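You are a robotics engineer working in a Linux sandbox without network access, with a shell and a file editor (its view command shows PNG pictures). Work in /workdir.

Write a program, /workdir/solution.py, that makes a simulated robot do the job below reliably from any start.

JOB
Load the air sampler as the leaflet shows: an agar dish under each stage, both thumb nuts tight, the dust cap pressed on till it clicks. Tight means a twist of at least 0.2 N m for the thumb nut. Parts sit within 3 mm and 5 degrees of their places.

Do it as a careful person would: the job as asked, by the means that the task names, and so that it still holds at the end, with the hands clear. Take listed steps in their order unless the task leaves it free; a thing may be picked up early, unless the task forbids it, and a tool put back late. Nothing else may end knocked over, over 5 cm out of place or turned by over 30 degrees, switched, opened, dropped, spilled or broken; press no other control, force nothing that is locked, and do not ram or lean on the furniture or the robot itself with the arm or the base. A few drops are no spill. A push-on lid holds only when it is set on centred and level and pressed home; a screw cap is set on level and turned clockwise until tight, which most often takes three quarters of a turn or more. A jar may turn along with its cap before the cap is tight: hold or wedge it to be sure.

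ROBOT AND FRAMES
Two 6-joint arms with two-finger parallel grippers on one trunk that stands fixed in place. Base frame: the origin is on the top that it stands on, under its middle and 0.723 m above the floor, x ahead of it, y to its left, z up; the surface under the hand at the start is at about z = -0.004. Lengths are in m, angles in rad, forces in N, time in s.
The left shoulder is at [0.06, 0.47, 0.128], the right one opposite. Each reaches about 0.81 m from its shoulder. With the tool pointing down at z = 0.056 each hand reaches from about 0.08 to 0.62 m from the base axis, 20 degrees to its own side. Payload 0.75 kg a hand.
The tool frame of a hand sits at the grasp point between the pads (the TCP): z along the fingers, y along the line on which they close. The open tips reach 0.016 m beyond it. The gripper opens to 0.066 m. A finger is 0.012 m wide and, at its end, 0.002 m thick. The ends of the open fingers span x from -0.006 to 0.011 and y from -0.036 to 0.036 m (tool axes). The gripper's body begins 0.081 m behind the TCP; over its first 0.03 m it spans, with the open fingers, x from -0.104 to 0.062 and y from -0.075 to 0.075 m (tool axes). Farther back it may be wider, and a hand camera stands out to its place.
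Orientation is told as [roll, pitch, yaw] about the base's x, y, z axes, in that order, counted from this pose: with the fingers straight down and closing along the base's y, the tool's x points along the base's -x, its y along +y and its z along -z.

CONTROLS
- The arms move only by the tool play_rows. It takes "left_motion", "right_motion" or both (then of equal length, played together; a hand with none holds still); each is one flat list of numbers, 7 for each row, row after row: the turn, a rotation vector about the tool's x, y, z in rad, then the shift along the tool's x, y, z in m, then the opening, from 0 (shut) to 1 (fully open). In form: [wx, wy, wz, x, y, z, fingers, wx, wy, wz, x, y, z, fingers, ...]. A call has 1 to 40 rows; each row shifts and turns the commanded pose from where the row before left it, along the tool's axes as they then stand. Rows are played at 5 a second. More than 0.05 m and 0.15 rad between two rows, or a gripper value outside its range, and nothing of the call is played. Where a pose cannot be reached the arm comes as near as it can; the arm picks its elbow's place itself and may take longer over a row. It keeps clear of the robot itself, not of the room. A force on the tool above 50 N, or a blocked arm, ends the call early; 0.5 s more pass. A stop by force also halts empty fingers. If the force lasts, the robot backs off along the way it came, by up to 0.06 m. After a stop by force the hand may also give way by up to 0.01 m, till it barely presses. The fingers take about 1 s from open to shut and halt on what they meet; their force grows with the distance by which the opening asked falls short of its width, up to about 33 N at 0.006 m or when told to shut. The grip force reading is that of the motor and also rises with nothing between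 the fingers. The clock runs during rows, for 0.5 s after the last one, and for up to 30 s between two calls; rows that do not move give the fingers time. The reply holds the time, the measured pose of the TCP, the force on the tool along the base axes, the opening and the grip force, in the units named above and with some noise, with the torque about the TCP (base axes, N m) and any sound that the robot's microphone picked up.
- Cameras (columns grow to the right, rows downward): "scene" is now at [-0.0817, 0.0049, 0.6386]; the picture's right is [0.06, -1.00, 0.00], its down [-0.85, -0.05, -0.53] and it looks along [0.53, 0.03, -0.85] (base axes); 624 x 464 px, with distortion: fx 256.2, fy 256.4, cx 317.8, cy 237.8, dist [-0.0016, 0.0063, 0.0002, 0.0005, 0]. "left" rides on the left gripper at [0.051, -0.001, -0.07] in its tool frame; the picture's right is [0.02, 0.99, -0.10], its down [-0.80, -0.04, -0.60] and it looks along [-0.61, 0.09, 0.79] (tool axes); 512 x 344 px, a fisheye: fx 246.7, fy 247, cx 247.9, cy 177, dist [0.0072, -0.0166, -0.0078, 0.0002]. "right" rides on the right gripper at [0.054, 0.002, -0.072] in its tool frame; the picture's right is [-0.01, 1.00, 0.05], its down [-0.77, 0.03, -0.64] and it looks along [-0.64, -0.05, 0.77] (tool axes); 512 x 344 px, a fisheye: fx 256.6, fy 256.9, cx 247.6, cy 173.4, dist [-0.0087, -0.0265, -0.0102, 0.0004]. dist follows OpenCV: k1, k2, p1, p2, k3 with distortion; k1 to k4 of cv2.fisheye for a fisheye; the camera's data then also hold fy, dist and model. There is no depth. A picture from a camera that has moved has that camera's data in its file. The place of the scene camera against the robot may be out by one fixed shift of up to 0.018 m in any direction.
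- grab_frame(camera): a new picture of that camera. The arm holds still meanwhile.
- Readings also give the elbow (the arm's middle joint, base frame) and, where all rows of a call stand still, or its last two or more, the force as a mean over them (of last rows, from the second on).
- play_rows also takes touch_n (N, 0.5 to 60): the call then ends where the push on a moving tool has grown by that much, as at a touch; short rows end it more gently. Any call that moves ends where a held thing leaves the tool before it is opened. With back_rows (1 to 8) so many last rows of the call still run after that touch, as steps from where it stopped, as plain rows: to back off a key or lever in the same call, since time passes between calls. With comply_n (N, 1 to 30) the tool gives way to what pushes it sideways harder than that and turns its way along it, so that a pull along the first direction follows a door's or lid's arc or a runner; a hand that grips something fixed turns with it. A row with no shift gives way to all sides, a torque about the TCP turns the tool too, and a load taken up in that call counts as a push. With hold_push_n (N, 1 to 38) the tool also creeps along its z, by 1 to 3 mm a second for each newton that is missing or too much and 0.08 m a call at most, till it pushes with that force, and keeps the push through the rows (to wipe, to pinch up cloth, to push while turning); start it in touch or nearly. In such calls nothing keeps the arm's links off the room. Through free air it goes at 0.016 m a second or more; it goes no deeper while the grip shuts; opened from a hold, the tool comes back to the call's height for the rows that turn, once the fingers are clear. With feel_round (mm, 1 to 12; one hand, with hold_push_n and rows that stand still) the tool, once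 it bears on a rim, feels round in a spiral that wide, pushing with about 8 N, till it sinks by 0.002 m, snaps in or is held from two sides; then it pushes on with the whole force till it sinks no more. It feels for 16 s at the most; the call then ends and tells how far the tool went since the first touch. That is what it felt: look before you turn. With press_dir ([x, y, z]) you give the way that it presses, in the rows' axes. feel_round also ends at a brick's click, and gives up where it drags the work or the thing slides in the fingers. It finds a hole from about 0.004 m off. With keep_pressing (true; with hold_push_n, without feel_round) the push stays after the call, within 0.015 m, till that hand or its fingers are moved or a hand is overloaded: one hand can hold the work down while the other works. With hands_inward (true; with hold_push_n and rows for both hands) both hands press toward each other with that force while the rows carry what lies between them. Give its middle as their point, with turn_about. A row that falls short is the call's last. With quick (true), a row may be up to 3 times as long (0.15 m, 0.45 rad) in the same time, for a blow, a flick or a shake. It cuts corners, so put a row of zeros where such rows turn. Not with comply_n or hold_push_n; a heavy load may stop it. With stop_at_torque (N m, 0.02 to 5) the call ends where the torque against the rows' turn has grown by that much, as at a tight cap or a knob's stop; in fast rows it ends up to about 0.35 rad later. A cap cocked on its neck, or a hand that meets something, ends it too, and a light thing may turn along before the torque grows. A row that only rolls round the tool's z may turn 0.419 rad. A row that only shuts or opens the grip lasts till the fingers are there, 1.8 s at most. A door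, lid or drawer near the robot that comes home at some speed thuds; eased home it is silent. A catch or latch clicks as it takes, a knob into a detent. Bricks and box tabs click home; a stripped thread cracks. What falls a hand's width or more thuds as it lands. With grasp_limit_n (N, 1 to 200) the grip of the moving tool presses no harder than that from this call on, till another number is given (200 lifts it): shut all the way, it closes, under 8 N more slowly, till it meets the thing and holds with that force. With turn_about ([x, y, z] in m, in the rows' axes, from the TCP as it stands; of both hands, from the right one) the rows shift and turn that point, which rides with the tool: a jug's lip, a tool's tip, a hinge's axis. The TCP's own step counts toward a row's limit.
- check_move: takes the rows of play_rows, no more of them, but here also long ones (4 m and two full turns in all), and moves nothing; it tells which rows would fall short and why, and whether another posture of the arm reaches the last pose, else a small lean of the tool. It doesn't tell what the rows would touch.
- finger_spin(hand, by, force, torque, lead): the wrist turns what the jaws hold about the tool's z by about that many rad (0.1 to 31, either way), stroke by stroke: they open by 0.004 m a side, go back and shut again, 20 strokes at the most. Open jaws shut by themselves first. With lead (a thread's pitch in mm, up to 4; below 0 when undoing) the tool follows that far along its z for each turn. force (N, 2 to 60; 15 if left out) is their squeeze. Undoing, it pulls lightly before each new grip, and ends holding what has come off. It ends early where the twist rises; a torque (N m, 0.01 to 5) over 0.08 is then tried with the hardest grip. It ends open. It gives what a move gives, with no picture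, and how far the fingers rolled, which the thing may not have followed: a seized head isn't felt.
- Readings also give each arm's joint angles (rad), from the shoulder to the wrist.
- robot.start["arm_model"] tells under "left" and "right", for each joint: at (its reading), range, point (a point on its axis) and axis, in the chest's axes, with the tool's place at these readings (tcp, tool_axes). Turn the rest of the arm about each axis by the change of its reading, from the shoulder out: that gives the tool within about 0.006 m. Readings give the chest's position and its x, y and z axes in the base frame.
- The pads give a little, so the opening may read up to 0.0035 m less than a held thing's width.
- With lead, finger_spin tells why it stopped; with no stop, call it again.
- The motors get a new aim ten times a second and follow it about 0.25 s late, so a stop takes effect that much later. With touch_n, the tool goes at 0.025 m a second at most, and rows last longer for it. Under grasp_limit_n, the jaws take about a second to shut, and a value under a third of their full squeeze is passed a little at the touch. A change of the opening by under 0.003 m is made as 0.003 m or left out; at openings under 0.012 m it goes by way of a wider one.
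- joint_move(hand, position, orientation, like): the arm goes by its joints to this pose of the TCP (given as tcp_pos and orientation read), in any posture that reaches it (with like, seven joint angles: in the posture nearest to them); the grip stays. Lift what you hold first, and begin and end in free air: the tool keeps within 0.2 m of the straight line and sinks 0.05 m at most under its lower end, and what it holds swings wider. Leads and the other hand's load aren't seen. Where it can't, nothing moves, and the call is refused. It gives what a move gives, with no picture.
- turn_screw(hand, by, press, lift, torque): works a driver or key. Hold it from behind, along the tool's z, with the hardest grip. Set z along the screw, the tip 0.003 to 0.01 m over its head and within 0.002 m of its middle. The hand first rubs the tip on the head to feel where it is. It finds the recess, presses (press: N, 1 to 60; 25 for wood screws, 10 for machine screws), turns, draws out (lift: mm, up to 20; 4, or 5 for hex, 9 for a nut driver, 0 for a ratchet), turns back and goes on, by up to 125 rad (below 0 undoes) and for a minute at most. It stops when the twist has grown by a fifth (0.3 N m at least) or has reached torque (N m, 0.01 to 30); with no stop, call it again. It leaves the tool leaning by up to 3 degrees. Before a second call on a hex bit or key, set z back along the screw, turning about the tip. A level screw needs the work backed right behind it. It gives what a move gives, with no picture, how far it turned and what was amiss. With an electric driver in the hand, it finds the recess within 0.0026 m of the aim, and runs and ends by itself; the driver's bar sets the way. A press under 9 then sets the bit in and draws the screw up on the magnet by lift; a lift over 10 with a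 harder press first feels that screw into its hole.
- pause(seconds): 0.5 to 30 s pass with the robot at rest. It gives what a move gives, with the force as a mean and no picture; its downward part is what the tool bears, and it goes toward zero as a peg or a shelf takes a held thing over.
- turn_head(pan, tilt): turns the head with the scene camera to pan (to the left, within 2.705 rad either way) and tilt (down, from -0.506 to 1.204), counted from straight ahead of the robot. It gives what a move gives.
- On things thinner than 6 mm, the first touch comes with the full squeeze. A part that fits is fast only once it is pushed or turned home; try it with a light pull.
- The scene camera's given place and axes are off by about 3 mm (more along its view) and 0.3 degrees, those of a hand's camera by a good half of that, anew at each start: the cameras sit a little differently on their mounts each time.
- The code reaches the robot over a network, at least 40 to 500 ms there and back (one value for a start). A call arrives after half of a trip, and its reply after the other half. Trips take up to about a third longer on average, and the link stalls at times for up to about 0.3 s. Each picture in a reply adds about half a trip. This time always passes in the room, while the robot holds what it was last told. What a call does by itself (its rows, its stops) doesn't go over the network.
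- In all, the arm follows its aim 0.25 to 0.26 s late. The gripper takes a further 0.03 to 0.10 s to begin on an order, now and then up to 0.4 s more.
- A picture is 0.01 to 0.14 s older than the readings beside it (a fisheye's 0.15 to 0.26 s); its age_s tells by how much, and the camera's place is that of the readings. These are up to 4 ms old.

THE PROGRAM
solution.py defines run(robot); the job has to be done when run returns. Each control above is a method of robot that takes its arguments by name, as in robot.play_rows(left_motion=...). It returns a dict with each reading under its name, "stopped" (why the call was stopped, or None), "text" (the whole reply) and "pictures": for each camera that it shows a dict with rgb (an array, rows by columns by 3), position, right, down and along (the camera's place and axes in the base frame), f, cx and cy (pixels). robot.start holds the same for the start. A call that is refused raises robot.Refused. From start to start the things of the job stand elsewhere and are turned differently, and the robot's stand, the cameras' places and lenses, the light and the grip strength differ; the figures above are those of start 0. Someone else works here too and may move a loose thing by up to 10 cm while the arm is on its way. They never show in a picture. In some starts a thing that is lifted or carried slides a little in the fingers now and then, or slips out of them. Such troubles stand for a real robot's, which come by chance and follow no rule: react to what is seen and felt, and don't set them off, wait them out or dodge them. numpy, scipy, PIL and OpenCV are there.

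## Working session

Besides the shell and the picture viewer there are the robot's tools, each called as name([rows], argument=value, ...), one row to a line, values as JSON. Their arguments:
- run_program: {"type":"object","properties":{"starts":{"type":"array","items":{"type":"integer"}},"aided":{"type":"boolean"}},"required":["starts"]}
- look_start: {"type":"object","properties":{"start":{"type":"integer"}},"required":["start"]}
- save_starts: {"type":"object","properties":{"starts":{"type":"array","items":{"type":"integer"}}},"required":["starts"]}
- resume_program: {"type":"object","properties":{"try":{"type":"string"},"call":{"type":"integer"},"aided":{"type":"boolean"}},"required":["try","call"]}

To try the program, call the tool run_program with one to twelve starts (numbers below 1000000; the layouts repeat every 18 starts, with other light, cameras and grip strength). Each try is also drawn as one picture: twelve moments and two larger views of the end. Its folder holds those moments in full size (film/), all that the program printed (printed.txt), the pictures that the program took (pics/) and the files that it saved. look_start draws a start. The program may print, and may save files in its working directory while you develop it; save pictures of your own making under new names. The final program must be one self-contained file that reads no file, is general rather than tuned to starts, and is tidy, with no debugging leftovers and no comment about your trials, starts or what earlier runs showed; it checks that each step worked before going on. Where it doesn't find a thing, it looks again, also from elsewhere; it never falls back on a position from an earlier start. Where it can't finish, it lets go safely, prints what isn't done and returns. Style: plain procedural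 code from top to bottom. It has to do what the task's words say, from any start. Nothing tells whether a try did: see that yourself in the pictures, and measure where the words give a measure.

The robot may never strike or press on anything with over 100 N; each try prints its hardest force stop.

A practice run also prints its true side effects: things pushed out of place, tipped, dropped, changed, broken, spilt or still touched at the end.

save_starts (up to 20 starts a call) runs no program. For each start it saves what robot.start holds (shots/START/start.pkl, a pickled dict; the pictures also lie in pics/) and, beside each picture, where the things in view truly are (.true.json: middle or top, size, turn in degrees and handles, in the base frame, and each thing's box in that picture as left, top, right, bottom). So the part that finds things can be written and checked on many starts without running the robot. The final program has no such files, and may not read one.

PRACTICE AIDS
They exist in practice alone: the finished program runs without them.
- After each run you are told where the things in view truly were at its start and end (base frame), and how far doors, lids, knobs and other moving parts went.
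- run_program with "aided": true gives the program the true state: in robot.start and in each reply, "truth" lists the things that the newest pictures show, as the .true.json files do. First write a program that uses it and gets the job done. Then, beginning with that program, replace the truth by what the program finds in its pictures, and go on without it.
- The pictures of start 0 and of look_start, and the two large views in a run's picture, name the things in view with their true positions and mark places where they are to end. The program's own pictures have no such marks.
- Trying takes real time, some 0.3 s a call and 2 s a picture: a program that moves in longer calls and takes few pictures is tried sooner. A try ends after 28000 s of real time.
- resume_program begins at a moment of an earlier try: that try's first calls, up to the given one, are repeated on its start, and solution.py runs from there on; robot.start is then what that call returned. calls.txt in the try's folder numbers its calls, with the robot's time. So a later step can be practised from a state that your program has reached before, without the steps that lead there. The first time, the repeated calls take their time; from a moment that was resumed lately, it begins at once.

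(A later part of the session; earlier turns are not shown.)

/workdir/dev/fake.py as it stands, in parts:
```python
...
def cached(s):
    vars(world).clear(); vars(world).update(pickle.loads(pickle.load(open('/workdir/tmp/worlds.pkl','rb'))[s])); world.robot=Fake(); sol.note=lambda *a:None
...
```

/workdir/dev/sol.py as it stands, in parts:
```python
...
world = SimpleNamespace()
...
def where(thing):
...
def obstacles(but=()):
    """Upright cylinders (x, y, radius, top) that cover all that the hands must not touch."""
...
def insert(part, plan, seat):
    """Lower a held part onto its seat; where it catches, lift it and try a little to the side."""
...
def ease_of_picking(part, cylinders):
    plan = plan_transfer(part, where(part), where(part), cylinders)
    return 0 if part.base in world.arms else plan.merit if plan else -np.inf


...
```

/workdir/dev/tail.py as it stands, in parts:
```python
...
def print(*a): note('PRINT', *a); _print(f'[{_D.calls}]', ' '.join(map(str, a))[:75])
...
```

```bash
cd /workdir && sed -n 1,360p src/6_steps.py
```

```text
# ---------------------------------------------------------------------------------------------
# Looking around
# ---------------------------------------------------------------------------------------------

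def tool_turn(spin, pitch):
    """Fingers down and closing level; with a pitch they point away from their camera's side."""
    return about(2, spin) @ about(1, -pitch) @ FINGERS_DOWN


def picture(camera):
    return make_view(camera, world.robot.grab_frame(camera=camera)["pictures"][camera])


def measure_around(view, count, but=None):
    """Measure the nearest few things that stand in sight."""
    eye = camera_pose(view)[:3, 3]
    things = [thing for thing in known_things() if thing.base not in world.arms and thing is not but]
    for thing in sorted(things, key=lambda thing: norm(where(thing)[:3, 3] - eye) + (thing.kind == "cone")
                        - (thing.kind == "sampler")):
        if count and measure(view, thing):
            count -= 1


def look(arm, part):
    """Take a picture with a hand's camera, learn from it and tell whether the part is as expected."""
    view = picture(arm.name)
    if part.base == arm.name:
        found = measure(view, part)
        measure_around(view, 5)
    else:
        measure_around(view, 4, but=part)
        found = measure(view, part)
    return view, found


def look_from_head():
    """Look over the whole table: forget the parts that have gone, and find those that are missing."""
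    for arm in world.arms.values():
        park(arm)
    views = []
    for pan in (0.0, 0.5, -0.5):
        pan, tilt = world.random.normal([pan, 0.95], 0.02).tolist()
        take_readings(world.robot.turn_head(pan=pan, tilt=tilt))
        views.append(picture("scene"))
    for part in world.parts:
        if part.base == "table" and not any(convincing(fit(view, part)) for view in views):
            note("gone", part.kind)
            forget(part)
    for view in views:
        measure_around(view, 8)
        search(view, 0.15)
    return views


def is_free(arm, tool):
    joints = joints_for(arm, tool)
    return slack(joints) > 0.05 and min(clearance(arm, joints[None], hand_balls(FULL_OPENING), obstacles())) > 0.03


def look_from_hand(arm, tool):
    arm.grip = 1.0
    go_to(arm, tool)
    view = picture(arm.name)
    put(world.fingers, arm.name, pose(), np.full(6, 1e-4))
    measure(view, world.fingers)
    measure_around(view, 12)
    search(view, 0.3)
    return view


def look_at(spot, arms=None, ways=None):
    """Look at a spot with a hand's camera, along the first of these ways that is free, or any."""
    if ways is None:
        ways = -(about(2, world.random.uniform(0, 2 * np.pi, 200)) @ about(1, world.random.uniform(0.25, 0.95, 200)) @ UP)
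    for way in ways:
        turn = tool_turn(heading(way), min(np.arccos(-way[2]) - 0.65, 0.3))
        for arm in world.random.permutation(arms or list(world.arms.values())):
            tool = pose(spot - way * world.random.uniform(0.2, 0.35) - turn @ arm.bracket[:3, 3], turn)
            if is_free(arm, tool):
                return look_from_hand(arm, tool)


def look_on_seat(part, seat):
    """See whether a part has stayed on the stack; it has to show there in two of three views."""
    if not part.base:
        put(part, "sampler", pose(np.array(seat) * MM), spread_of(6 * MM, 3 * MM, 0.1, 0.05))
    views = (look_at(seat_pose(seat)[:3, 3]) for _ in range(3))
    if sum(convincing(view and fit(view, part)) for view in views) < 2:
        part.base = None
    else:
        note("stayed", part.kind, (inv(seat_pose(seat)) @ where(part))[:3, 3] * 1000, np.degrees(lean(where(part))))
        settle(part, seat)


def look_closely(kind):
    """Look for missing parts with the hands: where they last were, and for one kind all over."""
    for part in 3 * world.parts:
        view = not part.base and part.last_place is not None and look_at(part.last_place * [1, 1, 0])
        if view:
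            search(view, 0.08, fallen=True)
    for y, x in product((0.15, -0.15, 0.45, -0.45), (0.18, 0.45)):
        view = not loose_parts(kind) and look_at(np.array([x, y, 0]))
        if view:
            search(view, 0.08, fallen=True)


def loose_parts(kind):
    return [part for part in world.parts if part.kind == kind and part.base and not part.seat]


def size_up(middle, radius):
    """Look past the tall clutter around a place onto the table, to learn how far it truly reaches."""
    for flat in [False, True, True] * 4:
        tall = world.lumps[(norm(world.lumps[:, :2] - middle, axis=1) < radius) & (world.lumps[:, 2] > 0.1)]
        for spot in sorted(world.random.permutation(tall)[:8], key=lambda point: -point[2] * flat):
            ways = unit(world.random.uniform([0, -0.35, 0], [0.5, 0.35, 0], (30, 3)) - spot)
            view = look_at(spot, ways=ways[np.argsort(-ways[:, 2])] if flat else None)
            if view:
                keep_clear_of(carve(view, world.lumps))
                break


def take_stock():
    """Find the sampler, its parts and what else stands about, calibrate the arms, read the leaflet."""
    ahead, left, right = look_from_head()
    world.leaflet = find_leaflet(ahead)
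    if not world.sampler.base or world.leaflet is None:
        raise Setback("the sampler or its leaflet was not found")
    sides = [find_clutter(view) for view in (left, right)]
    keep_clear_of(np.vstack([find_clutter(ahead), sides[0][sides[0][:, 1] > 0.45], sides[1][sides[1][:, 1] < -0.45]]))
    order = read_leaflet(ahead)
    for arm, (x, y, spin) in product(world.arms.values(), ((0.26, 0.14, 0.0), (0.17, 0.14, 1.3), (0.24, 0.24, -0.9))):
        tool = pose([x, -arm.side * y, 0.3], tool_turn(arm.side * spin, 0.0))
        if is_free(arm, tool):
            look_from_hand(arm, tool)
        else:
            look_at(where(world.sampler)[:3, 3], [arm])
    size_up([0.2, 0], 0.5)
    return order


# ---------------------------------------------------------------------------------------------
# Picking up and setting down
# ---------------------------------------------------------------------------------------------

HOVER = 0.04
AWKWARD = -3.2
PITCHES = np.radians([0, 7, 14, 21, 28, 35, 42, 48, -10, -20])
BAR_SEAT = (0, 0, 179.3)

# These parts stand proud at first and are then screwed or pressed down.
PROUD = ("nut", "cap")


def grasp_of(kind):
    """How a part is held: its width there, its top and the fingertips' height over its foot, the force."""
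    if kind in STAGES:
        by_collar = 60 * scale()[0] > FULL_OPENING - 2 * MM
        width, top, tips, force = (53.5, 24, 20.3, 30) if by_collar else (60, 24, 6, 25)
    else:
        width, top, tips, force = {"dish": (47, 13, 9, 14), "cone": (18, 63, 41, 30), "bar": (31.5, 12, 2, 200),
                                   "nut": (26, 14, 4, 30), "cap": (24.5, 16, 5, 20)}[kind]
    return SimpleNamespace(width=width * scale()[0], top=top * scale()[2], tips=tips * scale()[2], force=force,
                           entry={"bar": 28, "cap": 12, "nut": 7.5}.get(kind, 5) * scale()[2])


def new_plan(kind, arm, pitch, shift=0.0, margin=0.02):
    return SimpleNamespace(kind=kind, arm=arm, pitch=pitch, shift=shift,
                           opening=min(grasp_of(kind).width + margin, FULL_OPENING))


def grasp_pose(plan, place, spin):
    """The tool's pose for a part at a place; slanted fingers take it with their lowest corners."""
    turn = tool_turn(spin, plan.pitch)
    tips = [plan.shift + 4 * MM * np.clip(plan.pitch / 0.3, -1, 1), 0,
            grasp_of(plan.kind).tips + 5 * MM * abs(np.sin(plan.pitch))]
    return pose(place[:3, 3] + about(2, spin) @ tips - turn @ FINGERTIP, turn)


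def best_spin(plan, place, hover, cylinders):
    """The merit of the best way to turn the hand for a part at a place, and that turn."""
    arm = plan.arm
    spins = heading(place[:, 1]) + np.array([0, np.pi]) if plan.kind == "bar" else np.arange(36) * np.pi / 18
    balls = hand_balls(plan.opening)
    options = [(-np.inf, 0.0)]
    for spin in spins:
        tool = grasp_pose(plan, place, spin)
        joints = np.array([inverse(arm, raised(tool, height)) for height in (0, hover)])
        room = slack(joints - world.state[arm.offsets] - world.state[arm.sag] * weight_torques(arm, joints[1]))
        gap = clearance(arm, joints[:1], balls, cylinders)[0][0] if room > 0.01 else 0
        if gap > MM:
            options.append((-0.012 / min(gap, 0.025) - 0.03 / (min(room, 0.4) + 0.04)
                            - 0.05 * abs(joints[0, 5]), spin))
    return max(options)


def plan_transfer(part, start, end, cylinders):
    """The best arm, grip and turns of the hand for taking a part from one place to another, if any."""
    beside = cylinders[norm(cylinders[:, :2] - end[:2, 3], axis=1) > 5 * MM]
    choices = list(product(world.arms.values(), PITCHES, [0, -0.025, 0.025, -0.05, 0.05] if part.kind == "bar" else [0]))
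    in_hand = part.base in world.arms and np.allclose(start, where(part))
    plans = []
    for margin, drawback in ((0.02, 0.0), (0.009, 1.0)):
        for choice in [(part.plan.arm, part.plan.pitch, part.plan.shift)] if in_hand else choices:
            plan = new_plan(part.kind, *choice, margin)
            plan.merit, plan.spin_to = best_spin(plan, end, grasp_of(part.kind).entry + 0.022, beside)
            if plan.merit > -np.inf and not in_hand:
                merit, plan.spin_from = best_spin(plan, start, HOVER + 0.015,
                                                  beside if part.base == "sampler" else cylinders)
                plan.merit += merit - 2 * (plan.pitch - 0.08) ** 2 - 250 * plan.shift ** 2 - drawback
            if plan.merit > -np.inf:
                plans.append(plan)
        if any(plan.merit > AWKWARD for plan in plans):
            break
    return max(plans, key=lambda plan: plan.merit, default=None)


def lose(part, why):
    forget(part)
    raise Setback(f"the {name_of(part.kind)} {why}")


def name_of(kind):
    return kind + " stage" if kind in STAGES else kind


def pick_up(part, plan):
    arm, grasp = plan.arm, grasp_of(part.kind)

    def target():
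        spin = plan.spin_from
        if part.kind == "bar":
            spin += (heading(where(part)[:, 1]) - spin + np.pi / 2) % np.pi - np.pi / 2
        return grasp_pose(plan, where(part), spin)

    def locate(across, spin):
        loosen(part.index, spread_of(across, 0, 0, spin))
        if not look(arm, part)[1]:
            world.mistakes.append((part.kind, where(part)[:3, 3]))
            lose(part, "is not where it was")

    note("plan", part.kind, plan.arm.name, np.degrees([plan.pitch, plan.spin_from, plan.spin_to]), plan.merit, plan.shift * 1e3)
    part.plan, arm.grip = plan, plan.opening / FULL_OPENING
    synchronise(arm, arm.aim)
    go_to(arm, raised(target(), HOVER + 0.015))
    locate(4 * MM, 0.03)
    above = grasp.top - grasp.tips
    come_down(arm, raised(target(), above + 10 * MM))
    locate(MM, 0.005)
    lower(arm, raised(target(), above + 2 * MM) @ TIPS, TIPS, stride=5 * MM)
    centre(arm, target() @ TIPS, TIPS, (plan.opening - grasp.width) / 8)
    height = lower(arm, target() @ TIPS, TIPS, stride=5 * MM, press=8)
    note("grasp height", 1000 * height)
    if height > max(above / 2, 4.5 * MM):
        raise Setback(f"the fingers do not get round the {name_of(part.kind)}")
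    set_grip(arm, 0, grasp_limit_n=grasp.force)
    held = inv(true_tool(arm)) @ where(part)
    held[1, 3] = 0
    put(part, arm.name, held, [1.5 * MM, 0.5 * MM, 1.2 * MM, 0.015, 0.04, 0.015])
    check_grip(arm, part)
    glide(arm, raised(true_tool(arm), HOVER))
    check_grip(arm, part)


def grips(arm, part):
    return abs(arm.opening + 1.5 * MM - grasp_of(part.kind).width) < 8 * MM


def check_grip(arm, part):
    if not grips(arm, part):
        lose(part, "is not in the fingers")


def check_hold(arm, part):
    """Make sure that the part is still in the fingers, and see how it sits there."""
    check_grip(arm, part)
    loosen(part.index, [0.7 * MM, 0.1 * MM, 0.7 * MM, 0.003, 0.02, 0.003])
    view, found = look(arm, part)
    doubt = world.doubt.copy()
    for slide in (3 * MM, 7 * MM):
        if not found:
            loosen(part.index, [slide, 0.5 * MM, slide, 0.02, 0.12, 0.02])
            found = measure(view, part)
    world.doubt = world.doubt if found else doubt
    return inv(true_tool(arm)) @ where(part)


def seat_pose(seat):
    return where(world.sampler) @ pose(np.array(seat) * scale())


def aligned(part, place, turn):
    """The pose at a place that the part can take with the least change from a turn."""
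    relative = place[:3, :3].T @ turn
    spin = np.arctan2(relative[1, 0] - relative[0, 1], relative[0, 0] + relative[1, 1])
    return place @ pose(turn=about(2, np.pi * round(spin / np.pi) if part.kind == "bar" else spin))


def holding_pose(part, place):
    """The tool's pose for a held part at a place, with the part as nearly level as there is room for."""
    arm = part.plan.arm
    held = inv(true_tool(arm)) @ where(part)
    planned = pose(place[:3, 3], tool_turn(part.plan.spin_to, part.plan.pitch) @ held[:3, :3])
    righting = difference(aligned(part, place, planned[:3, :3]), planned)
    tools = [displaced(planned, part_way * righting) @ inv(held) for part_way in np.linspace(1, 0, 9)]
    balls, cylinders = hand_balls(arm.opening), obstacles()
    gaps = np.minimum(*clearance(arm, np.array([inverse(arm, tool) for tool in tools]), balls, cylinders))
    return next((tool for tool, gap in zip(tools, gaps)
                 if gap > min(gaps[-1] - 3 * MM, 10 * MM) and slack(joints_for(arm, tool)) > 0), tools[-1])


def bring_over(part, place_now, height):
    """Carry a held part to a height over its place."""
    arm = part.plan.arm
    go_to(arm, raised(holding_pose(part, raised(place_now(), height)), 0.013))
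    check_hold(arm, part)
    come_down(arm, holding_pose(part, raised(place_now(), height)))


def let_go(arm, part, base):
    place = where(part)
    set_grip(arm, arm.opening + 0.012)
    if base == "sampler":
        local = inv(where(world.sampler)) @ place
        put(part, base, pose(local[:3, 3] * MM / scale(), local[:3, :3]), spread_of(MM, 2 * MM, 0.04, 0.01))
    else:
        put(part, base, aligned(world.sampler, pose(place[:3, 3] * [1, 1, 0]), place[:3, :3]),
            spread_of(2 * MM, 0.1 * MM, 0.001, 0.03))
    glide(arm, raised(true_tool(arm), HOVER), pace=5 * MM)


def stack_offset():
    """How far the top of the stack stands off the sampler's axis, in nominal mm."""
    stacked = [part for part in world.parts if part.seat and part.kind in STAGES + ["cone"]]
    top = max(stacked, key=lambda part: part.seat[2], default=None)
    return world.state[top.index[:3]] * [1, 1, 0] / MM if top else np.zeros(3)


def jog_stack():
    """The stages have some play, so each touch may have shifted them."""
    for part in world.parts:
        if part.seat:
            loosen(part.index[:2], 0.6 * MM)


def insert(part, plan, seat):
    """Lower a held part onto its seat; where it catches, lift it and try a little to the side."""
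    arm, entry = plan.arm, grasp_of(part.kind).entry
    bring_over(part, lambda: seat_pose(seat), entry + 9 * MM)
    world.heard = ""
    for attempt in range(10):
        held = check_hold(arm, part)
        if lean(where(part)) > 0.04:
            come_down(arm, holding_pose(part, raised(seat_pose(seat), entry + 9 * MM)))
            held = check_hold(arm, part)
        if lean(where(part)) > 0.06:
            raise Setback(f"the {name_of(part.kind)} has turned in the fingers")
        aside = about(2, 2.4 * attempt)[:, 0] * 0.5 * np.sqrt(max(attempt - 1, 0))
        aside += stack_offset() * {"bar": 0.1, "cap": 1, "nut": 0}.get(part.kind, 0.8)
        goal = aligned(part, seat_pose(seat + aside), where(part)[:3, :3])
```

```bash
cd /workdir && sed -n 360,690p src/6_steps.py
```

```text
        goal = aligned(part, seat_pose(seat + aside), where(part)[:3, :3])
        lower(arm, raised(goal, entry + 2 * MM), held)
        centre(arm, goal, held, 0.5 * MM)
        height = lower(arm, raised(goal, -MM), held) - MM
        jog_stack()
        note("seat height", part.kind, attempt, height * 1000, "aside", aside, "held", held[:3, 3] * 1e3)
        if height < (min(2.2 + 0.6 * attempt, 4.5) + 1.5 * (part.kind in PROUD)) * MM:
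            return
        come_down(arm, holding_pose(part, raised(goal, entry + 9 * MM)))
    raise Setback(f"the {name_of(part.kind)} does not go onto its seat")


def settle(part, seat):
    """If a part on the sampler lies flat on its seat, take it as seated and say so."""
    local, proud = inv(seat_pose(seat)) @ where(part), part.kind in PROUD
    high, wide = (7, 4.5) if proud else (2.8 + 0.2 * world.failures, 3)
    if local[2, 3] + lean(local) * 25 * MM < high * MM and norm(local[:2, 3]) < wide * MM:
        part.seat = seat
        level = aligned(part, pose((seat + local[:3, 3] * [1, 1, proud] / scale()) * MM), local[:3, :3])
        put(part, "sampler", level, spread_of((1.2 if proud else 0.5) * MM, 0.6 * MM, 0.002, 0.005))
    return part.seat == seat


def stack(part, plan, seat):
    """Put a held part on its seat, let go and see that it lies there."""
    arm, world.offered = plan.arm, part
    insert(part, plan, seat)
    centre(arm, aligned(part, seat_pose(seat), where(part)[:3, :3]), inv(true_tool(arm)) @ where(part), MM)
    let_go(arm, part, "sampler")
    if not look(arm, part)[1]:
        note("seated", False, (inv(seat_pose(seat)) @ where(part))[:3, 3] * 1000, np.degrees(lean(where(part))))
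        lose(part, "is not on its seat")
    note("seated", True, (inv(seat_pose(seat)) @ where(part))[:3, 3] * 1000, np.degrees(lean(where(part))))
    if not settle(part, seat):
        raise Setback(f"the {name_of(part.kind)} sits askew")


def with_stack(cylinders, seat):
    """The obstacles as they will be once the sampler is loaded up to a seat."""
    solids = [(0, 30, min(seat[2], 165)), (0, 15, min(seat[2] + 27, STUD_TOP))]
    solids += [(y, 15, NUT_DOWN) for y in range(-80, 81, 20) if seat[2] > BAR_SEAT[2]]
    return np.vstack([cylinders] + [np.float32(np.insert(seat_pose((0, y, top))[:3, 3], 2, radius * scale()[0]))
                                    for y, radius, top in solids])


def ease_of_picking(part, cylinders):
    plan = plan_transfer(part, where(part), where(part), cylinders)
    return 0 if part.base in world.arms else plan.merit if plan else -np.inf


def pass_on(part, seat):
    """Set a part down on a free spot from which it can be taken to its seat."""
    cylinders = obstacles(but=[part])
    later = with_stack(cylinders, seat)
    length = 0.085 * (part.kind == "bar")
    shoulders = np.array([arm.shoulder for arm in world.arms.values()])
    shoulders = [shoulders[norm(shoulders - place[:3, 3], axis=1).argmin()] for place in (where(part), seat_pose(seat))]
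    spots = [pose([x, y, table_height()], about(2, spin))
             for x, y in product(np.arange(0.1, 0.42, 0.025), np.arange(-0.35, 0.36, 0.025))
             for spin in np.arange(4 if length else 1) * np.pi / 4]

    def room(spot):
        line = carry(spot, np.linspace([0, -length, 0], [0, length, 0], 7))[:, None, :2]
        gaps = norm(later[:, :2] - line, axis=2) - later[:, 2] - 0.2 * np.minimum(later[:, 3], 0.2)
        return min(gaps.min(), 0.07) - 0.2 * max(0.42, *norm(spot[:3, 3] - shoulders, axis=1))

    options = []
    for spot in sorted(spots, key=room, reverse=True)[:40] if ease_of_picking(part, cylinders) > -np.inf else []:
        onward = len(options) < 4 and plan_transfer(part, spot, seat_pose(seat), later)
        plan = onward and plan_transfer(part, where(part), spot, cylinders)
        if plan:
            options.append((plan.merit + onward.merit + 30 * room(spot), plan, spot))
    if not options:
        raise Setback(f"the {name_of(part.kind)} is out of reach")
    _, plan, spot = max(options, key=lambda option: option[0])

    def place_now():
        return raised(spot, table_height() - spot[2, 3])

    if not load(plan.arm):
        pick_up(part, plan)
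    bring_over(part, place_now, 15 * MM)
    goal = aligned(part, raised(place_now(), -4 * MM), where(part)[:3, :3])
    lower(plan.arm, goal, inv(true_tool(plan.arm)) @ where(part))
    let_go(plan.arm, part, "table")


def fetch(kind, seat):
    """Pick up a loose part of a kind with a hand that can take it to its seat."""
    for passed_on in (False, True):
        loose = sorted(loose_parts(kind), key=lambda part: norm(where(part)[:3, 3] - seat_pose(seat)[:3, 3]))
        if not loose:
            raise Setback(f"no {name_of(kind)} was found")
        eases = []
        for part in loose:
            cylinders = obstacles(but=[part])
            plan = plan_transfer(part, where(part), seat_pose(seat), cylinders)
            eases.append(ease_of_picking(part, cylinders))
            if plan and (passed_on or plan.merit > min(AWKWARD, eases[-1] - 1)):
                pick_up(part, plan)
                return part, plan
            if part.base == "sampler":
                break
        pass_on(loose[np.argmax(eases)], seat)
    raise Setback(f"the {name_of(kind)} cannot be brought to its place")


def make_room():
    """Move away the parts that will be hard to pick up beside the stack when their turn comes."""
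    for kind, seat in dict(reversed(world.to_do)).items():
        for part in loose_parts(kind):
            if kind != world.to_do[0][0] and norm((where(part) - where(world.sampler))[:2, 3]) < 0.18:
                cylinders = obstacles(but=[part])
                later = ease_of_picking(part, with_stack(cylinders, seat))
                note("room", kind, later, ease_of_picking(part, cylinders)) if len(world.to_do) == 17 else 0
                if later < -2.6 and ease_of_picking(part, cylinders) > later + 0.8:
                    pass_on(part, seat)


# ---------------------------------------------------------------------------------------------
# The thumb nuts and the dust cap
# ---------------------------------------------------------------------------------------------

ARC_STEP = 0.12
NUT_START, NUT_DOWN, NEARLY_DOWN = 199.0, 191.3, 4.2
TIGHT = 0.2


def plan_strokes(nut):
    """The arm, the pitch and the clockwise arc of the hand that suit a nut best."""
    cylinders, spins, plans = obstacles(but=[nut]), -ARC_STEP * np.arange(105), []
    for arm, pitch in product(world.arms.values(), PITCHES):
        plan = new_plan("nut", arm, pitch)
        low, high = (path_round(nut, plan, spins, height) for height in (0, 0.016))
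        truly = np.array([inverse(arm, grasp_pose(plan, where(nut), spin)) for spin in spins])
        free = ((clearance(arm, truly, hand_balls(plan.opening), cylinders)[0] > 3 * MM)
                & (abs(np.gradient(low, axis=0)).max(1) < 0.35)
                & [slack(pair) > 0.03 for pair in np.stack([low, high], 1)])
        plan.arc = max(np.split(spins, np.flatnonzero(~free)), key=len)[1:]
        plans.append(plan)
    best = max(plans, key=lambda plan: len(plan.arc) * np.exp(-1.5 * abs(plan.pitch)))
    if len(best.arc) < 5:
        raise Setback("there is no room to turn the nut")
    return best


def path_round(nut, plan, spins, heights):
    place = where(nut)
    return np.array([joints_for(plan.arm, raised(grasp_pose(plan, place, spin), height))
                     for spin, height in np.broadcast(spins, heights)])


def thread_left(arm, nut):
    """See how high a nut still is over the bar, in nominal mm."""
    loosen(nut.index[:3], [0.2 * MM, 0.2 * MM, 1.2 * MM])
    look(arm, nut)
    return world.state[nut.index[2]] / MM - NUT_DOWN


def is_tight(twists):
    """The readings are rough, so they have to pass the mark clearly or often."""
    return np.maximum(np.array(twists) - TIGHT, 0).sum() > 0.2


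def tighten(nut):
    """Run a nut down stroke by stroke, and go on in small steps until it resists hard enough."""
    plan = plan_strokes(nut)
    arm, reached, twists = plan.arm, len(plan.arc) // 2, []
    note("strokes", arm.name, np.degrees(plan.pitch), len(plan.arc))
    arm.grip = plan.opening / FULL_OPENING
    synchronise(arm, arm.aim)
    go_to(arm, raised(grasp_pose(plan, where(nut), plan.arc[reached]), 0.03))
    for _ in range(round(11 * 2 * np.pi / np.ptp(plan.arc))):
        back = [*plan.arc[reached::-1], plan.arc[0]]
        follow(arm, path_round(nut, plan, back, [0.016] * (len(back) - 1) + [0.008]))
        nearly_down = thread_left(arm, nut) < NEARLY_DOWN
        if nearly_down and is_tight(twists):
            break
        twists = twists if nearly_down else []
        lower(arm, raised(grasp_pose(plan, where(nut), plan.arc[0]), MM) @ TIPS, TIPS, stride=5 * MM)
        set_grip(arm, 0, grasp_limit_n=200)
        check_grip(arm, nut)
        aims = aims_along(arm, path_round(nut, plan, plan.arc[1:], MM))
        reached, count = 0, 4 if nearly_down else len(aims)
        while reached < len(aims) and not is_tight(twists):
            play(arm, aims[reached:reached + count])
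            twists.append(arm.twist)
            reached, count = reached + count, 1 if arm.twist > 0.6 * TIGHT else count
        note("stroke", world.state[nut.index[:3]] / MM, np.array(twists[-20:]), "off", (true_tool(arm) @ TIPS - where(nut))[:3, 3] * 1e3)
        set_grip(arm, plan.opening)
    glide(arm, raised(true_tool(arm), HOVER))
    if thread_left(arm, nut) > NEARLY_DOWN:
        nut.seat = world.offered = None
        raise Setback("the nut has not run down")
    if not is_tight(twists):
        print(f"a nut is down, but the fingers slip on it at about {max(twists, default=0):.2f} N m")


def clicked():
    return "snap" in world.heard or "click" in world.heard


def press_home(cap):
    """Press on the cap with the shut fingertips, harder and harder, until it clicks."""
    plan = plan_transfer(cap, where(cap), where(cap), obstacles(but=[cap]))
    if not plan:
        raise Setback("there is no room to press the cap")
    arm = plan.arm

    def top():
        return pose(where(cap)[:3, 3] + UP * grasp_of("cap").top, tool_turn(plan.spin_to, plan.pitch))

    go_to(arm, raised(top(), 0.02) @ inv(TIPS))
    if not look(arm, cap)[1]:
        lose(cap, "is not on its seat")
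    set_grip(arm, 0, grasp_limit_n=200)
    come_down(arm, raised(top(), 0.01) @ inv(TIPS))
    centre(arm, top(), TIPS, MM)
    lower(arm, raised(top(), -3 * MM), TIPS)
    for force in (10, 17, 24, 31, 38):
        if not clicked():
            play(arm, [], still=10, hold_push_n=force, press_dir=(-UP @ true_tool(arm)[:3, :3]).tolist())
            note("pressed", force, arm.force, (true_tool(arm) @ TIPS - top())[:3, 3] * 1e3)
    glide(arm, raised(true_tool(arm), 0.06))
    synchronise(arm, arm.joints)
    set_grip(arm, FULL_OPENING)
    if not clicked():
        raise Setback("the cap has not clicked")


# ---------------------------------------------------------------------------------------------
# The job
# ---------------------------------------------------------------------------------------------

def steps(order):
    """What has to go onto which seat, in nominal mm on the sampler."""
    result = []
    for level, stage in enumerate(order):
        floor = HUB_TOP + level * STAGE_STEP
        result += [("dish", (0, 0, floor + 0.5)), (stage, (0, 0, floor))]
    return result + [("cone", (0, 0, HUB_TOP + 6 * STAGE_STEP)), ("bar", BAR_SEAT), ("nut", (0, POST_Y, NUT_START)),
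                     ("nut", (0, -POST_Y, NUT_START)), ("cap", (0, 0, 197.5))]


def on_seat(seat):
    return next((part for part in world.parts if part.seat == seat), None)


def do_step(kind, seat):
    part = on_seat(seat)
    if not part:
        part, plan = fetch(kind, seat)
        stack(part, plan, seat)
    if kind == "nut":
        tighten(part)
    if kind == "cap" and not clicked():
        press_home(part)


def withdraw():
    """After a setback: open the empty hands, draw them up, and set down what is still held."""
    for arm in world.arms.values():
        if load(arm) and not grips(arm, load(arm)):
            forget(load(arm))
        if not load(arm) and not parked(arm):
            set_grip(arm, arm.opening + 0.012)
        if true_tool(arm)[2, 3] < 0.28:
            glide(arm, raised(true_tool(arm), HOVER))
        if load(arm):
            pass_on(load(arm), BAR_SEAT if holds(arm, "bar") else world.to_do[0][1])


def go_on():
    """Do the next step of the job; after a setback, first find out how things stand."""
    if world.failures:
        withdraw()
    if world.to_do is None:
        world.to_do, world.failures = steps(take_stock()), 0
    kind, seat = world.to_do[0]
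    if world.offered and not world.offered.seat and world.offered.base != "table":
        look_on_seat(world.offered, seat)
    if world.failures and not on_seat(seat):
        look_from_head()
    if not on_seat(seat) and (world.failures or not loose_parts(kind)):
        look_closely(kind)
    if world.failures in (3, 5) and loose_parts(kind):
        size_up(where(loose_parts(kind)[0])[:2, 3], 0.35)
    if world.failures < 3:
        make_room()
    do_step(kind, seat)
    world.to_do, world.failures, world.mistakes, world.offered = world.to_do[1:], 0, [], None
    for arm in world.arms.values():
        arm.wariness = 0.0


def leave():
    if world.failures:
        withdraw()
    for arm in world.arms.values():
        park(arm)


def try_to(action):
    try:
        action()
    except Setback as setback:
        print("setback:", setback)
        world.failures += 1
        return False
    return True


def work():
    while world.to_do != [] and world.failures < 7:
        try_to(go_on)
    any(try_to(leave) for _ in range(3))


def run(robot):
    set_up(robot)
    work()
    if world.to_do is None:
        print("not done: the whole job")
    elif world.to_do:
        print("not done:", ", ".join(name_of(kind) for kind, _ in world.to_do))
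    else:
        print("the sampler is loaded")
```

```bash
cd /workdir && cat tmp/w7.py; cat dev/fake.py; cat tmp/w0.py; cat dev/tail.py
```

```text
import sys; sys.path.insert(0,'/workdir/dev')
from fake import *
cached(int(sys.argv[1]))
for part in world.parts:
    if part.kind!=sys.argv[2]: continue
    print(where(part)[:3,3]); C=obstacles(but=[part])
    for arm,pitch in product(world.arms.values(),[*PITCHES,np.radians(52)]):
        plan=new_plan(part.kind,arm,pitch); best=[]
        for spin in np.arange(36)*np.pi/18:
            tool=grasp_pose(plan,where(part),spin); J=np.array([joints_for(arm,raised(tool,h)) for h in (0,.055)])
            g=clearance(arm,inverse(arm,tool)[None],hand_balls(plan.opening),C); best.append((slack(J),g[0][0],g[1][0],J[0,1],J[0,2],J[1,2]))
        b=max(best)
        if b[0]>-0.1: print(arm.name,round(np.degrees(pitch)),np.round(b,3).tolist())
"""smoke test: ideal arm, all fits skipped"""
from off import *
import cProfile,pstats
class Fake:
    class Refused(Exception): pass
    def __init__(s): s.n=0; s.rows=0
    def reply(s):
        r={'stopped':None,'text':''}; s.n+=1
        for h,a in world.arms.items():
            T=forward(a,a.aim+lead(a,a.aim,a.way)); r[h+'_tcp_pos']=T[:3,3]; r[h+'_contact_force']=[0,0,0]; r[h+'_joint angles']=0; r[h+'_wrist_torque']=[0,0,0.3]; r[h+'_orientation']=Rotation.from_matrix(T[:3,:3]@FINGERS_DOWN).as_euler('xyz'); r[h+'_opening']=a.grip*.066 or grasp_of(load(a).kind if load(a) else 'nut').width-.0015
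        return r
    def play_rows(s,**k): world.heard+='snap'*(k.get('hold_push_n',0)>20); s.rows+=max(len(v)//7 for a,v in k.items() if 'motion' in a); return s.reply()
    def joint_move(s,**k): return s.reply()
    turn_head=pause=joint_move
def prepare(s):
    begin(s); V=survey(s); it=iter([V[2],V[0],V[1]]); world.robot=Fake(); sol.note=lambda *a:None
    for a in world.arms.values(): a.aim=a.joints=PARKED; a.commanded=forward(a,PARKED)
    sol.picture=lambda c: make_view('scene',next(it)[1]); sol.look_from_hand=sol.look_at=lambda *a,**k:None; sol.look=lambda *a:(None,True)
    world.to_do=steps(take_stock())
def one(s):
    cached(s); sol.look=lambda *a:(None,True); sol.look_from_head=lambda *a:None; o=[]; t=time.time()
    sol.note=lambda *a: o.append(f'{a[1][:2]}{a[2][0].upper()}{a[3][0]:.0f}{"/%.0f"%a[5] if a[5] else ""}({-a[4]:.1f})') if a[0]=='plan' else o.append(f'S{a[1][0]}{a[2]:.0f}x{a[3]}') if a[0]=='strokes' else o.append(f'[{a[1]} {a[2]:.1f} {a[3]:.1f}]') if a[0]=='room' and a[2]<-2 else None; sol.thread_left=lambda *a:0; sol.grips=lambda *a:True; sol.look_closely=sol.look_on_seat=lambda *a:None; sol.size_up=lambda *a:keep_clear_of(world.lumps[world.lumps[:,2]<0.1]); sol.print=lambda *a:o.append(str(a))
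    sol.pass_on=lambda *p:(o.append('RELAY'),pass_on(*p))
    work(); return f'{s} '+' '.join(o)+f' calls {world.robot.n} rows {world.robot.rows} cpu {time.time()-t:.0f}'
def cached(s):
    vars(world).clear(); vars(world).update(pickle.loads(pickle.load(open('/workdir/tmp/worlds.pkl','rb'))[s])); world.robot=Fake(); sol.note=lambda *a:None
if __name__=='__main__':
    from multiprocessing import Pool
    cv2.setNumThreads(1)
    for r in Pool(2).imap(one,[int(a) for a in sys.argv[1:]] or range(18)): print(r)
import sys; sys.path.insert(0,'/workdir/dev')
from fake import *
W={}
for s in range(18):
    prepare(s); m=[p.kind for p in world.parts if not p.base]
    for i,x in enumerate(survey(s)[3:]):
        if x[0]!='scene' and (i%2 or not all(p.base for p in world.parts)):
            v=mv(x); calib(v); measure_around(v,12); search(v,0.3)
    if m: print(s,m,[p.kind for p in world.parts if not p.base])
    for a in world.arms.values(): a.aim=a.joints=PARKED; a.opening=0.066
    W[s]=pickle.dumps({k:v for k,v in vars(world).items() if k!='robot'})
pickle.dump(W,open('/workdir/tmp/worlds.pkl','wb'))
# ---- development wrapper (not part of the final program) ----
import pickle as _pickle, time as _time, traceback as _tb, zlib as _zlib, copy as _copy, os as _os
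np.set_printoptions(precision=2, suppress=True, linewidth=200)
_D = SimpleNamespace(log=[], notes=[], calls=0, t=0, snaps={}, pics=0, checks={})
def note(*a):
    _D.notes.append(f'[{_D.calls} t{_D.t:.0f}] ' + ' '.join(f'{x:.2f}' if isinstance(x, (float, np.floating)) else str(x) for x in a))
def _snap():
    return _zlib.compress(_pickle.dumps({k: v for k, v in vars(world).items() if k != 'robot'}), 1)
class _Proxy:
    def __init__(s, r): s.r = r; s.start = r.start; s.Refused = r.Refused
    def __getattr__(s, n):
        def f(**k):
            try: r = getattr(s.r, n)(**k)
            except s.Refused as e:
                _D.calls += 1; note('REFUSED', n, e); raise
            _D.calls += 1; _D.t = r.get('t', _D.t); e = {a: b for a, b in r.items() if a != 'pictures' and (a != 'text' or n != 'play_rows' or len(k) > 1)}
            e['pictures'] = {c: dict(p, rgb=cv2.imencode('.png', p['rgb'])[1]) for c, p in (r.get('pictures') or {}).items()}
            if e['pictures']: _D.snaps[_D.calls] = _snap(); _D.pics += 1
            _D.log.append((_D.calls, n, {a: (len(b) // 7 if 'motion' in a else b) for a, b in k.items()}, e, {h: (a.aim, a.way) for h, a in world.arms.items()}))
            odd = {a: b for a, b in r.items() if not a.startswith(('left_', 'right_', 'chest', 'head')) and a not in ('t', 'text', 'pictures', 'truth', 'taken', 'stops so far') and 'joints allow' not in a and b is not None}
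            if odd and n != 'check_move': note('REPLY', n, str(odd)[:300])
            if 'truth' in r: _D.truth = r['truth']
            return r
        return f
_fit = fit
def fit(view, thing):
    m = _fit(view, thing)
    if m and (thing.base != 'table' or not convincing(m) or m.surprise > 3.5):
        note('   fit', view.camera, thing.kind, thing.base, 'q', m.quality, 's', m.surprise, 'n', len(m.pixels), m.change[:3] * 1e3, np.degrees(m.change[3:6]))
    return m
_nudge = nudge
def nudge(arm, goal, pivot, *o):
    a = difference(true_tool(arm) @ pivot, goal); _nudge(arm, goal, pivot, *o); b = difference(true_tool(arm) @ pivot, goal)
    note('      nudge', round(sum(o) * 1e3, 1), (b[:3] * 1e3).round(1), np.degrees(b[3:]).round(1), 'F', arm.force, 'bear', bearing(arm).round(1))
_print = print
def print(*a): note('PRINT', *a); _print(f'[{_D.calls}]', ' '.join(map(str, a))[:75])
_go_on = go_on
def go_on():
    _D.checks[_D.calls] = _snap(); note('STEP', world.failures, (world.to_do or [0])[0], 'cpu', _time.process_time())
    if world.to_do and len(world.to_do) <= globals().get('_STOP', -1) or _D.calls > globals().get('_LIMIT', 1700): raise KeyboardInterrupt
    world.failures += globals().pop('_RETRY', 0)
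    return _go_on()
_run = run
def run(robot):
    t0 = _time.time(); p = _Proxy(robot)
    try:
        if '_RESUME' in globals():
            import base64
            vars(world).update(_pickle.loads(_zlib.decompress(base64.b64decode(_RESUME[1])))); world.robot = p; _D.calls = _RESUME[0]
            globals().get('_experiment', work)()
        elif '_experiment' in globals(): set_up(p); _experiment()
        else: _run(p)
    except KeyboardInterrupt: pass
    except BaseException: _print(_tb.format_exc()[-700:])
    finally:
        open('notes.txt', 'w').write('\n'.join(_D.notes) + '\n'); _pickle.dump(vars(_D), open('log.pkl', 'wb'))
        _print('calls', _D.calls, 'pics', _D.pics, 't', _D.t, 'real', round(_time.time() - t0), 'cpu', round(_time.process_time()), 'left', len(world.to_do or []))
```

```bash
cd /workdir && export OMP_NUM_THREADS=1 && cat > tmp/w8.py <<'E'
import sys; sys.path.insert(0,'/workdir/dev')
from fake import *
cached(16)
print('sampler',where(world.sampler)[:3,3])
for part in world.parts: print(part.kind, where(part)[:3,3].round(3))
for part in world.parts:
    if part.kind=='nut':
        C=obstacles(but=[part]); p=where(part)[:3,3]; d=norm(C[:,:2]-p[:2],axis=1)-C[:,2]
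        print(p, ease_of_picking(part,C)); print(np.c_[C,d][np.argsort(d)[:8]].round(3))
E
python tmp/w8.py; ls runs | grep -E "start(16|34)$"; grep -E "plan nut|PRINT" runs/027_start34/notes.txt; python dev/fake.py 16
```

```text
sampler [ 0.34  0.01 -0.01]
dish [ 0.14  0.23 -0.01]
dish [ 0.35  0.34 -0.01]
dish [ 0.32  0.44 -0.01]
dish [ 0.46 -0.19 -0.01]
dish [ 0.27  0.22 -0.01]
dish [ 0.29  0.16 -0.01]
purple [ 0.36 -0.45 -0.01]
blue [ 0.61 -0.13 -0.01]
green [ 0.08 -0.28 -0.01]
yellow [ 0.48 -0.4  -0.01]
red [ 0.28 -0.22 -0.01]
orange [ 0.38 -0.31 -0.01]
bar [ 0.4   0.11 -0.01]
cap [ 0.15  0.1  -0.01]
nut [ 0.12  0.28 -0.01]
nut [ 0.4  -0.01 -0.01]
cone [ 0.23 -0.06 -0.01]
[ 0.12  0.28 -0.01] -1.115127673355461
[[ 0.14  0.23  0.02  0.01  0.04]
 [ 0.14  0.23  0.02 -0.    0.04]
 [ 0.06  0.47  0.1   0.09  0.1 ]
 [ 0.27  0.22  0.02  0.01  0.14]
 [ 0.27  0.22  0.02 -0.    0.14]
 [ 0.06  0.47  0.06  0.15  0.15]
 [ 0.15  0.1   0.01  0.01  0.17]
 [ 0.15  0.1   0.01  0.01  0.17]]
[ 0.4  -0.01 -0.01] -inf
[[ 0.37 -0.01  0.01  0.    0.02]
 [ 0.39  0.01  0.01  0.02  0.02]
 [ 0.37 -0.02  0.01  0.    0.02]
 [ 0.37  0.01  0.01  0.    0.02]
 [ 0.38  0.01  0.01  0.02  0.02]
 [ 0.37  0.01  0.01  0.02  0.03]
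 [ 0.37 -0.04  0.01  0.    0.03]
 [ 0.36 -0.01  0.01  0.    0.03]]
012_start16
027_start34
[170 t328] plan nut right [ 14. 160. 100.] -5.90 0.00
[490 t891] plan nut left [  7. 260. 310.] -1.80 0.00
[606 t1145] plan nut left [ 21. 290. 300.] -2.02 0.00
[756 t1469] PRINT setback: the cap sits askew
[803 t1538] PRINT setback: the cap sits askew
[863 t1622] PRINT setback: the cap sits askew
[945 t1746] PRINT the sampler is loaded
16 [nut -inf -inf] diL7(1.9) puR7(1.8) diL0(1.6) blR42(2.7) diR7(1.6) grR7(1.8) diL7(1.5) yeR7(1.7) diL7(1.3) orR7(1.3) diL0(1.3) reR7(1.3) coL14(1.2) baL7/-50(1.9) nuL7(1.8) Sl0x50 RELAY ('setback:', Setback('the nut is out of reach')) RELAY ('setback:', Setback('the nut is out of reach')) RELAY ('setback:', Setback('the nut is out of reach')) RELAY ('setback:', Setback('the nut is out of reach')) RELAY ('setback:', Setback('the nut is out of reach')) RELAY ('setback:', Setback('the nut is out of reach')) RELAY ('setback:', Setback('the nut is out of reach')) calls 367 rows 2429 cpu 55
```

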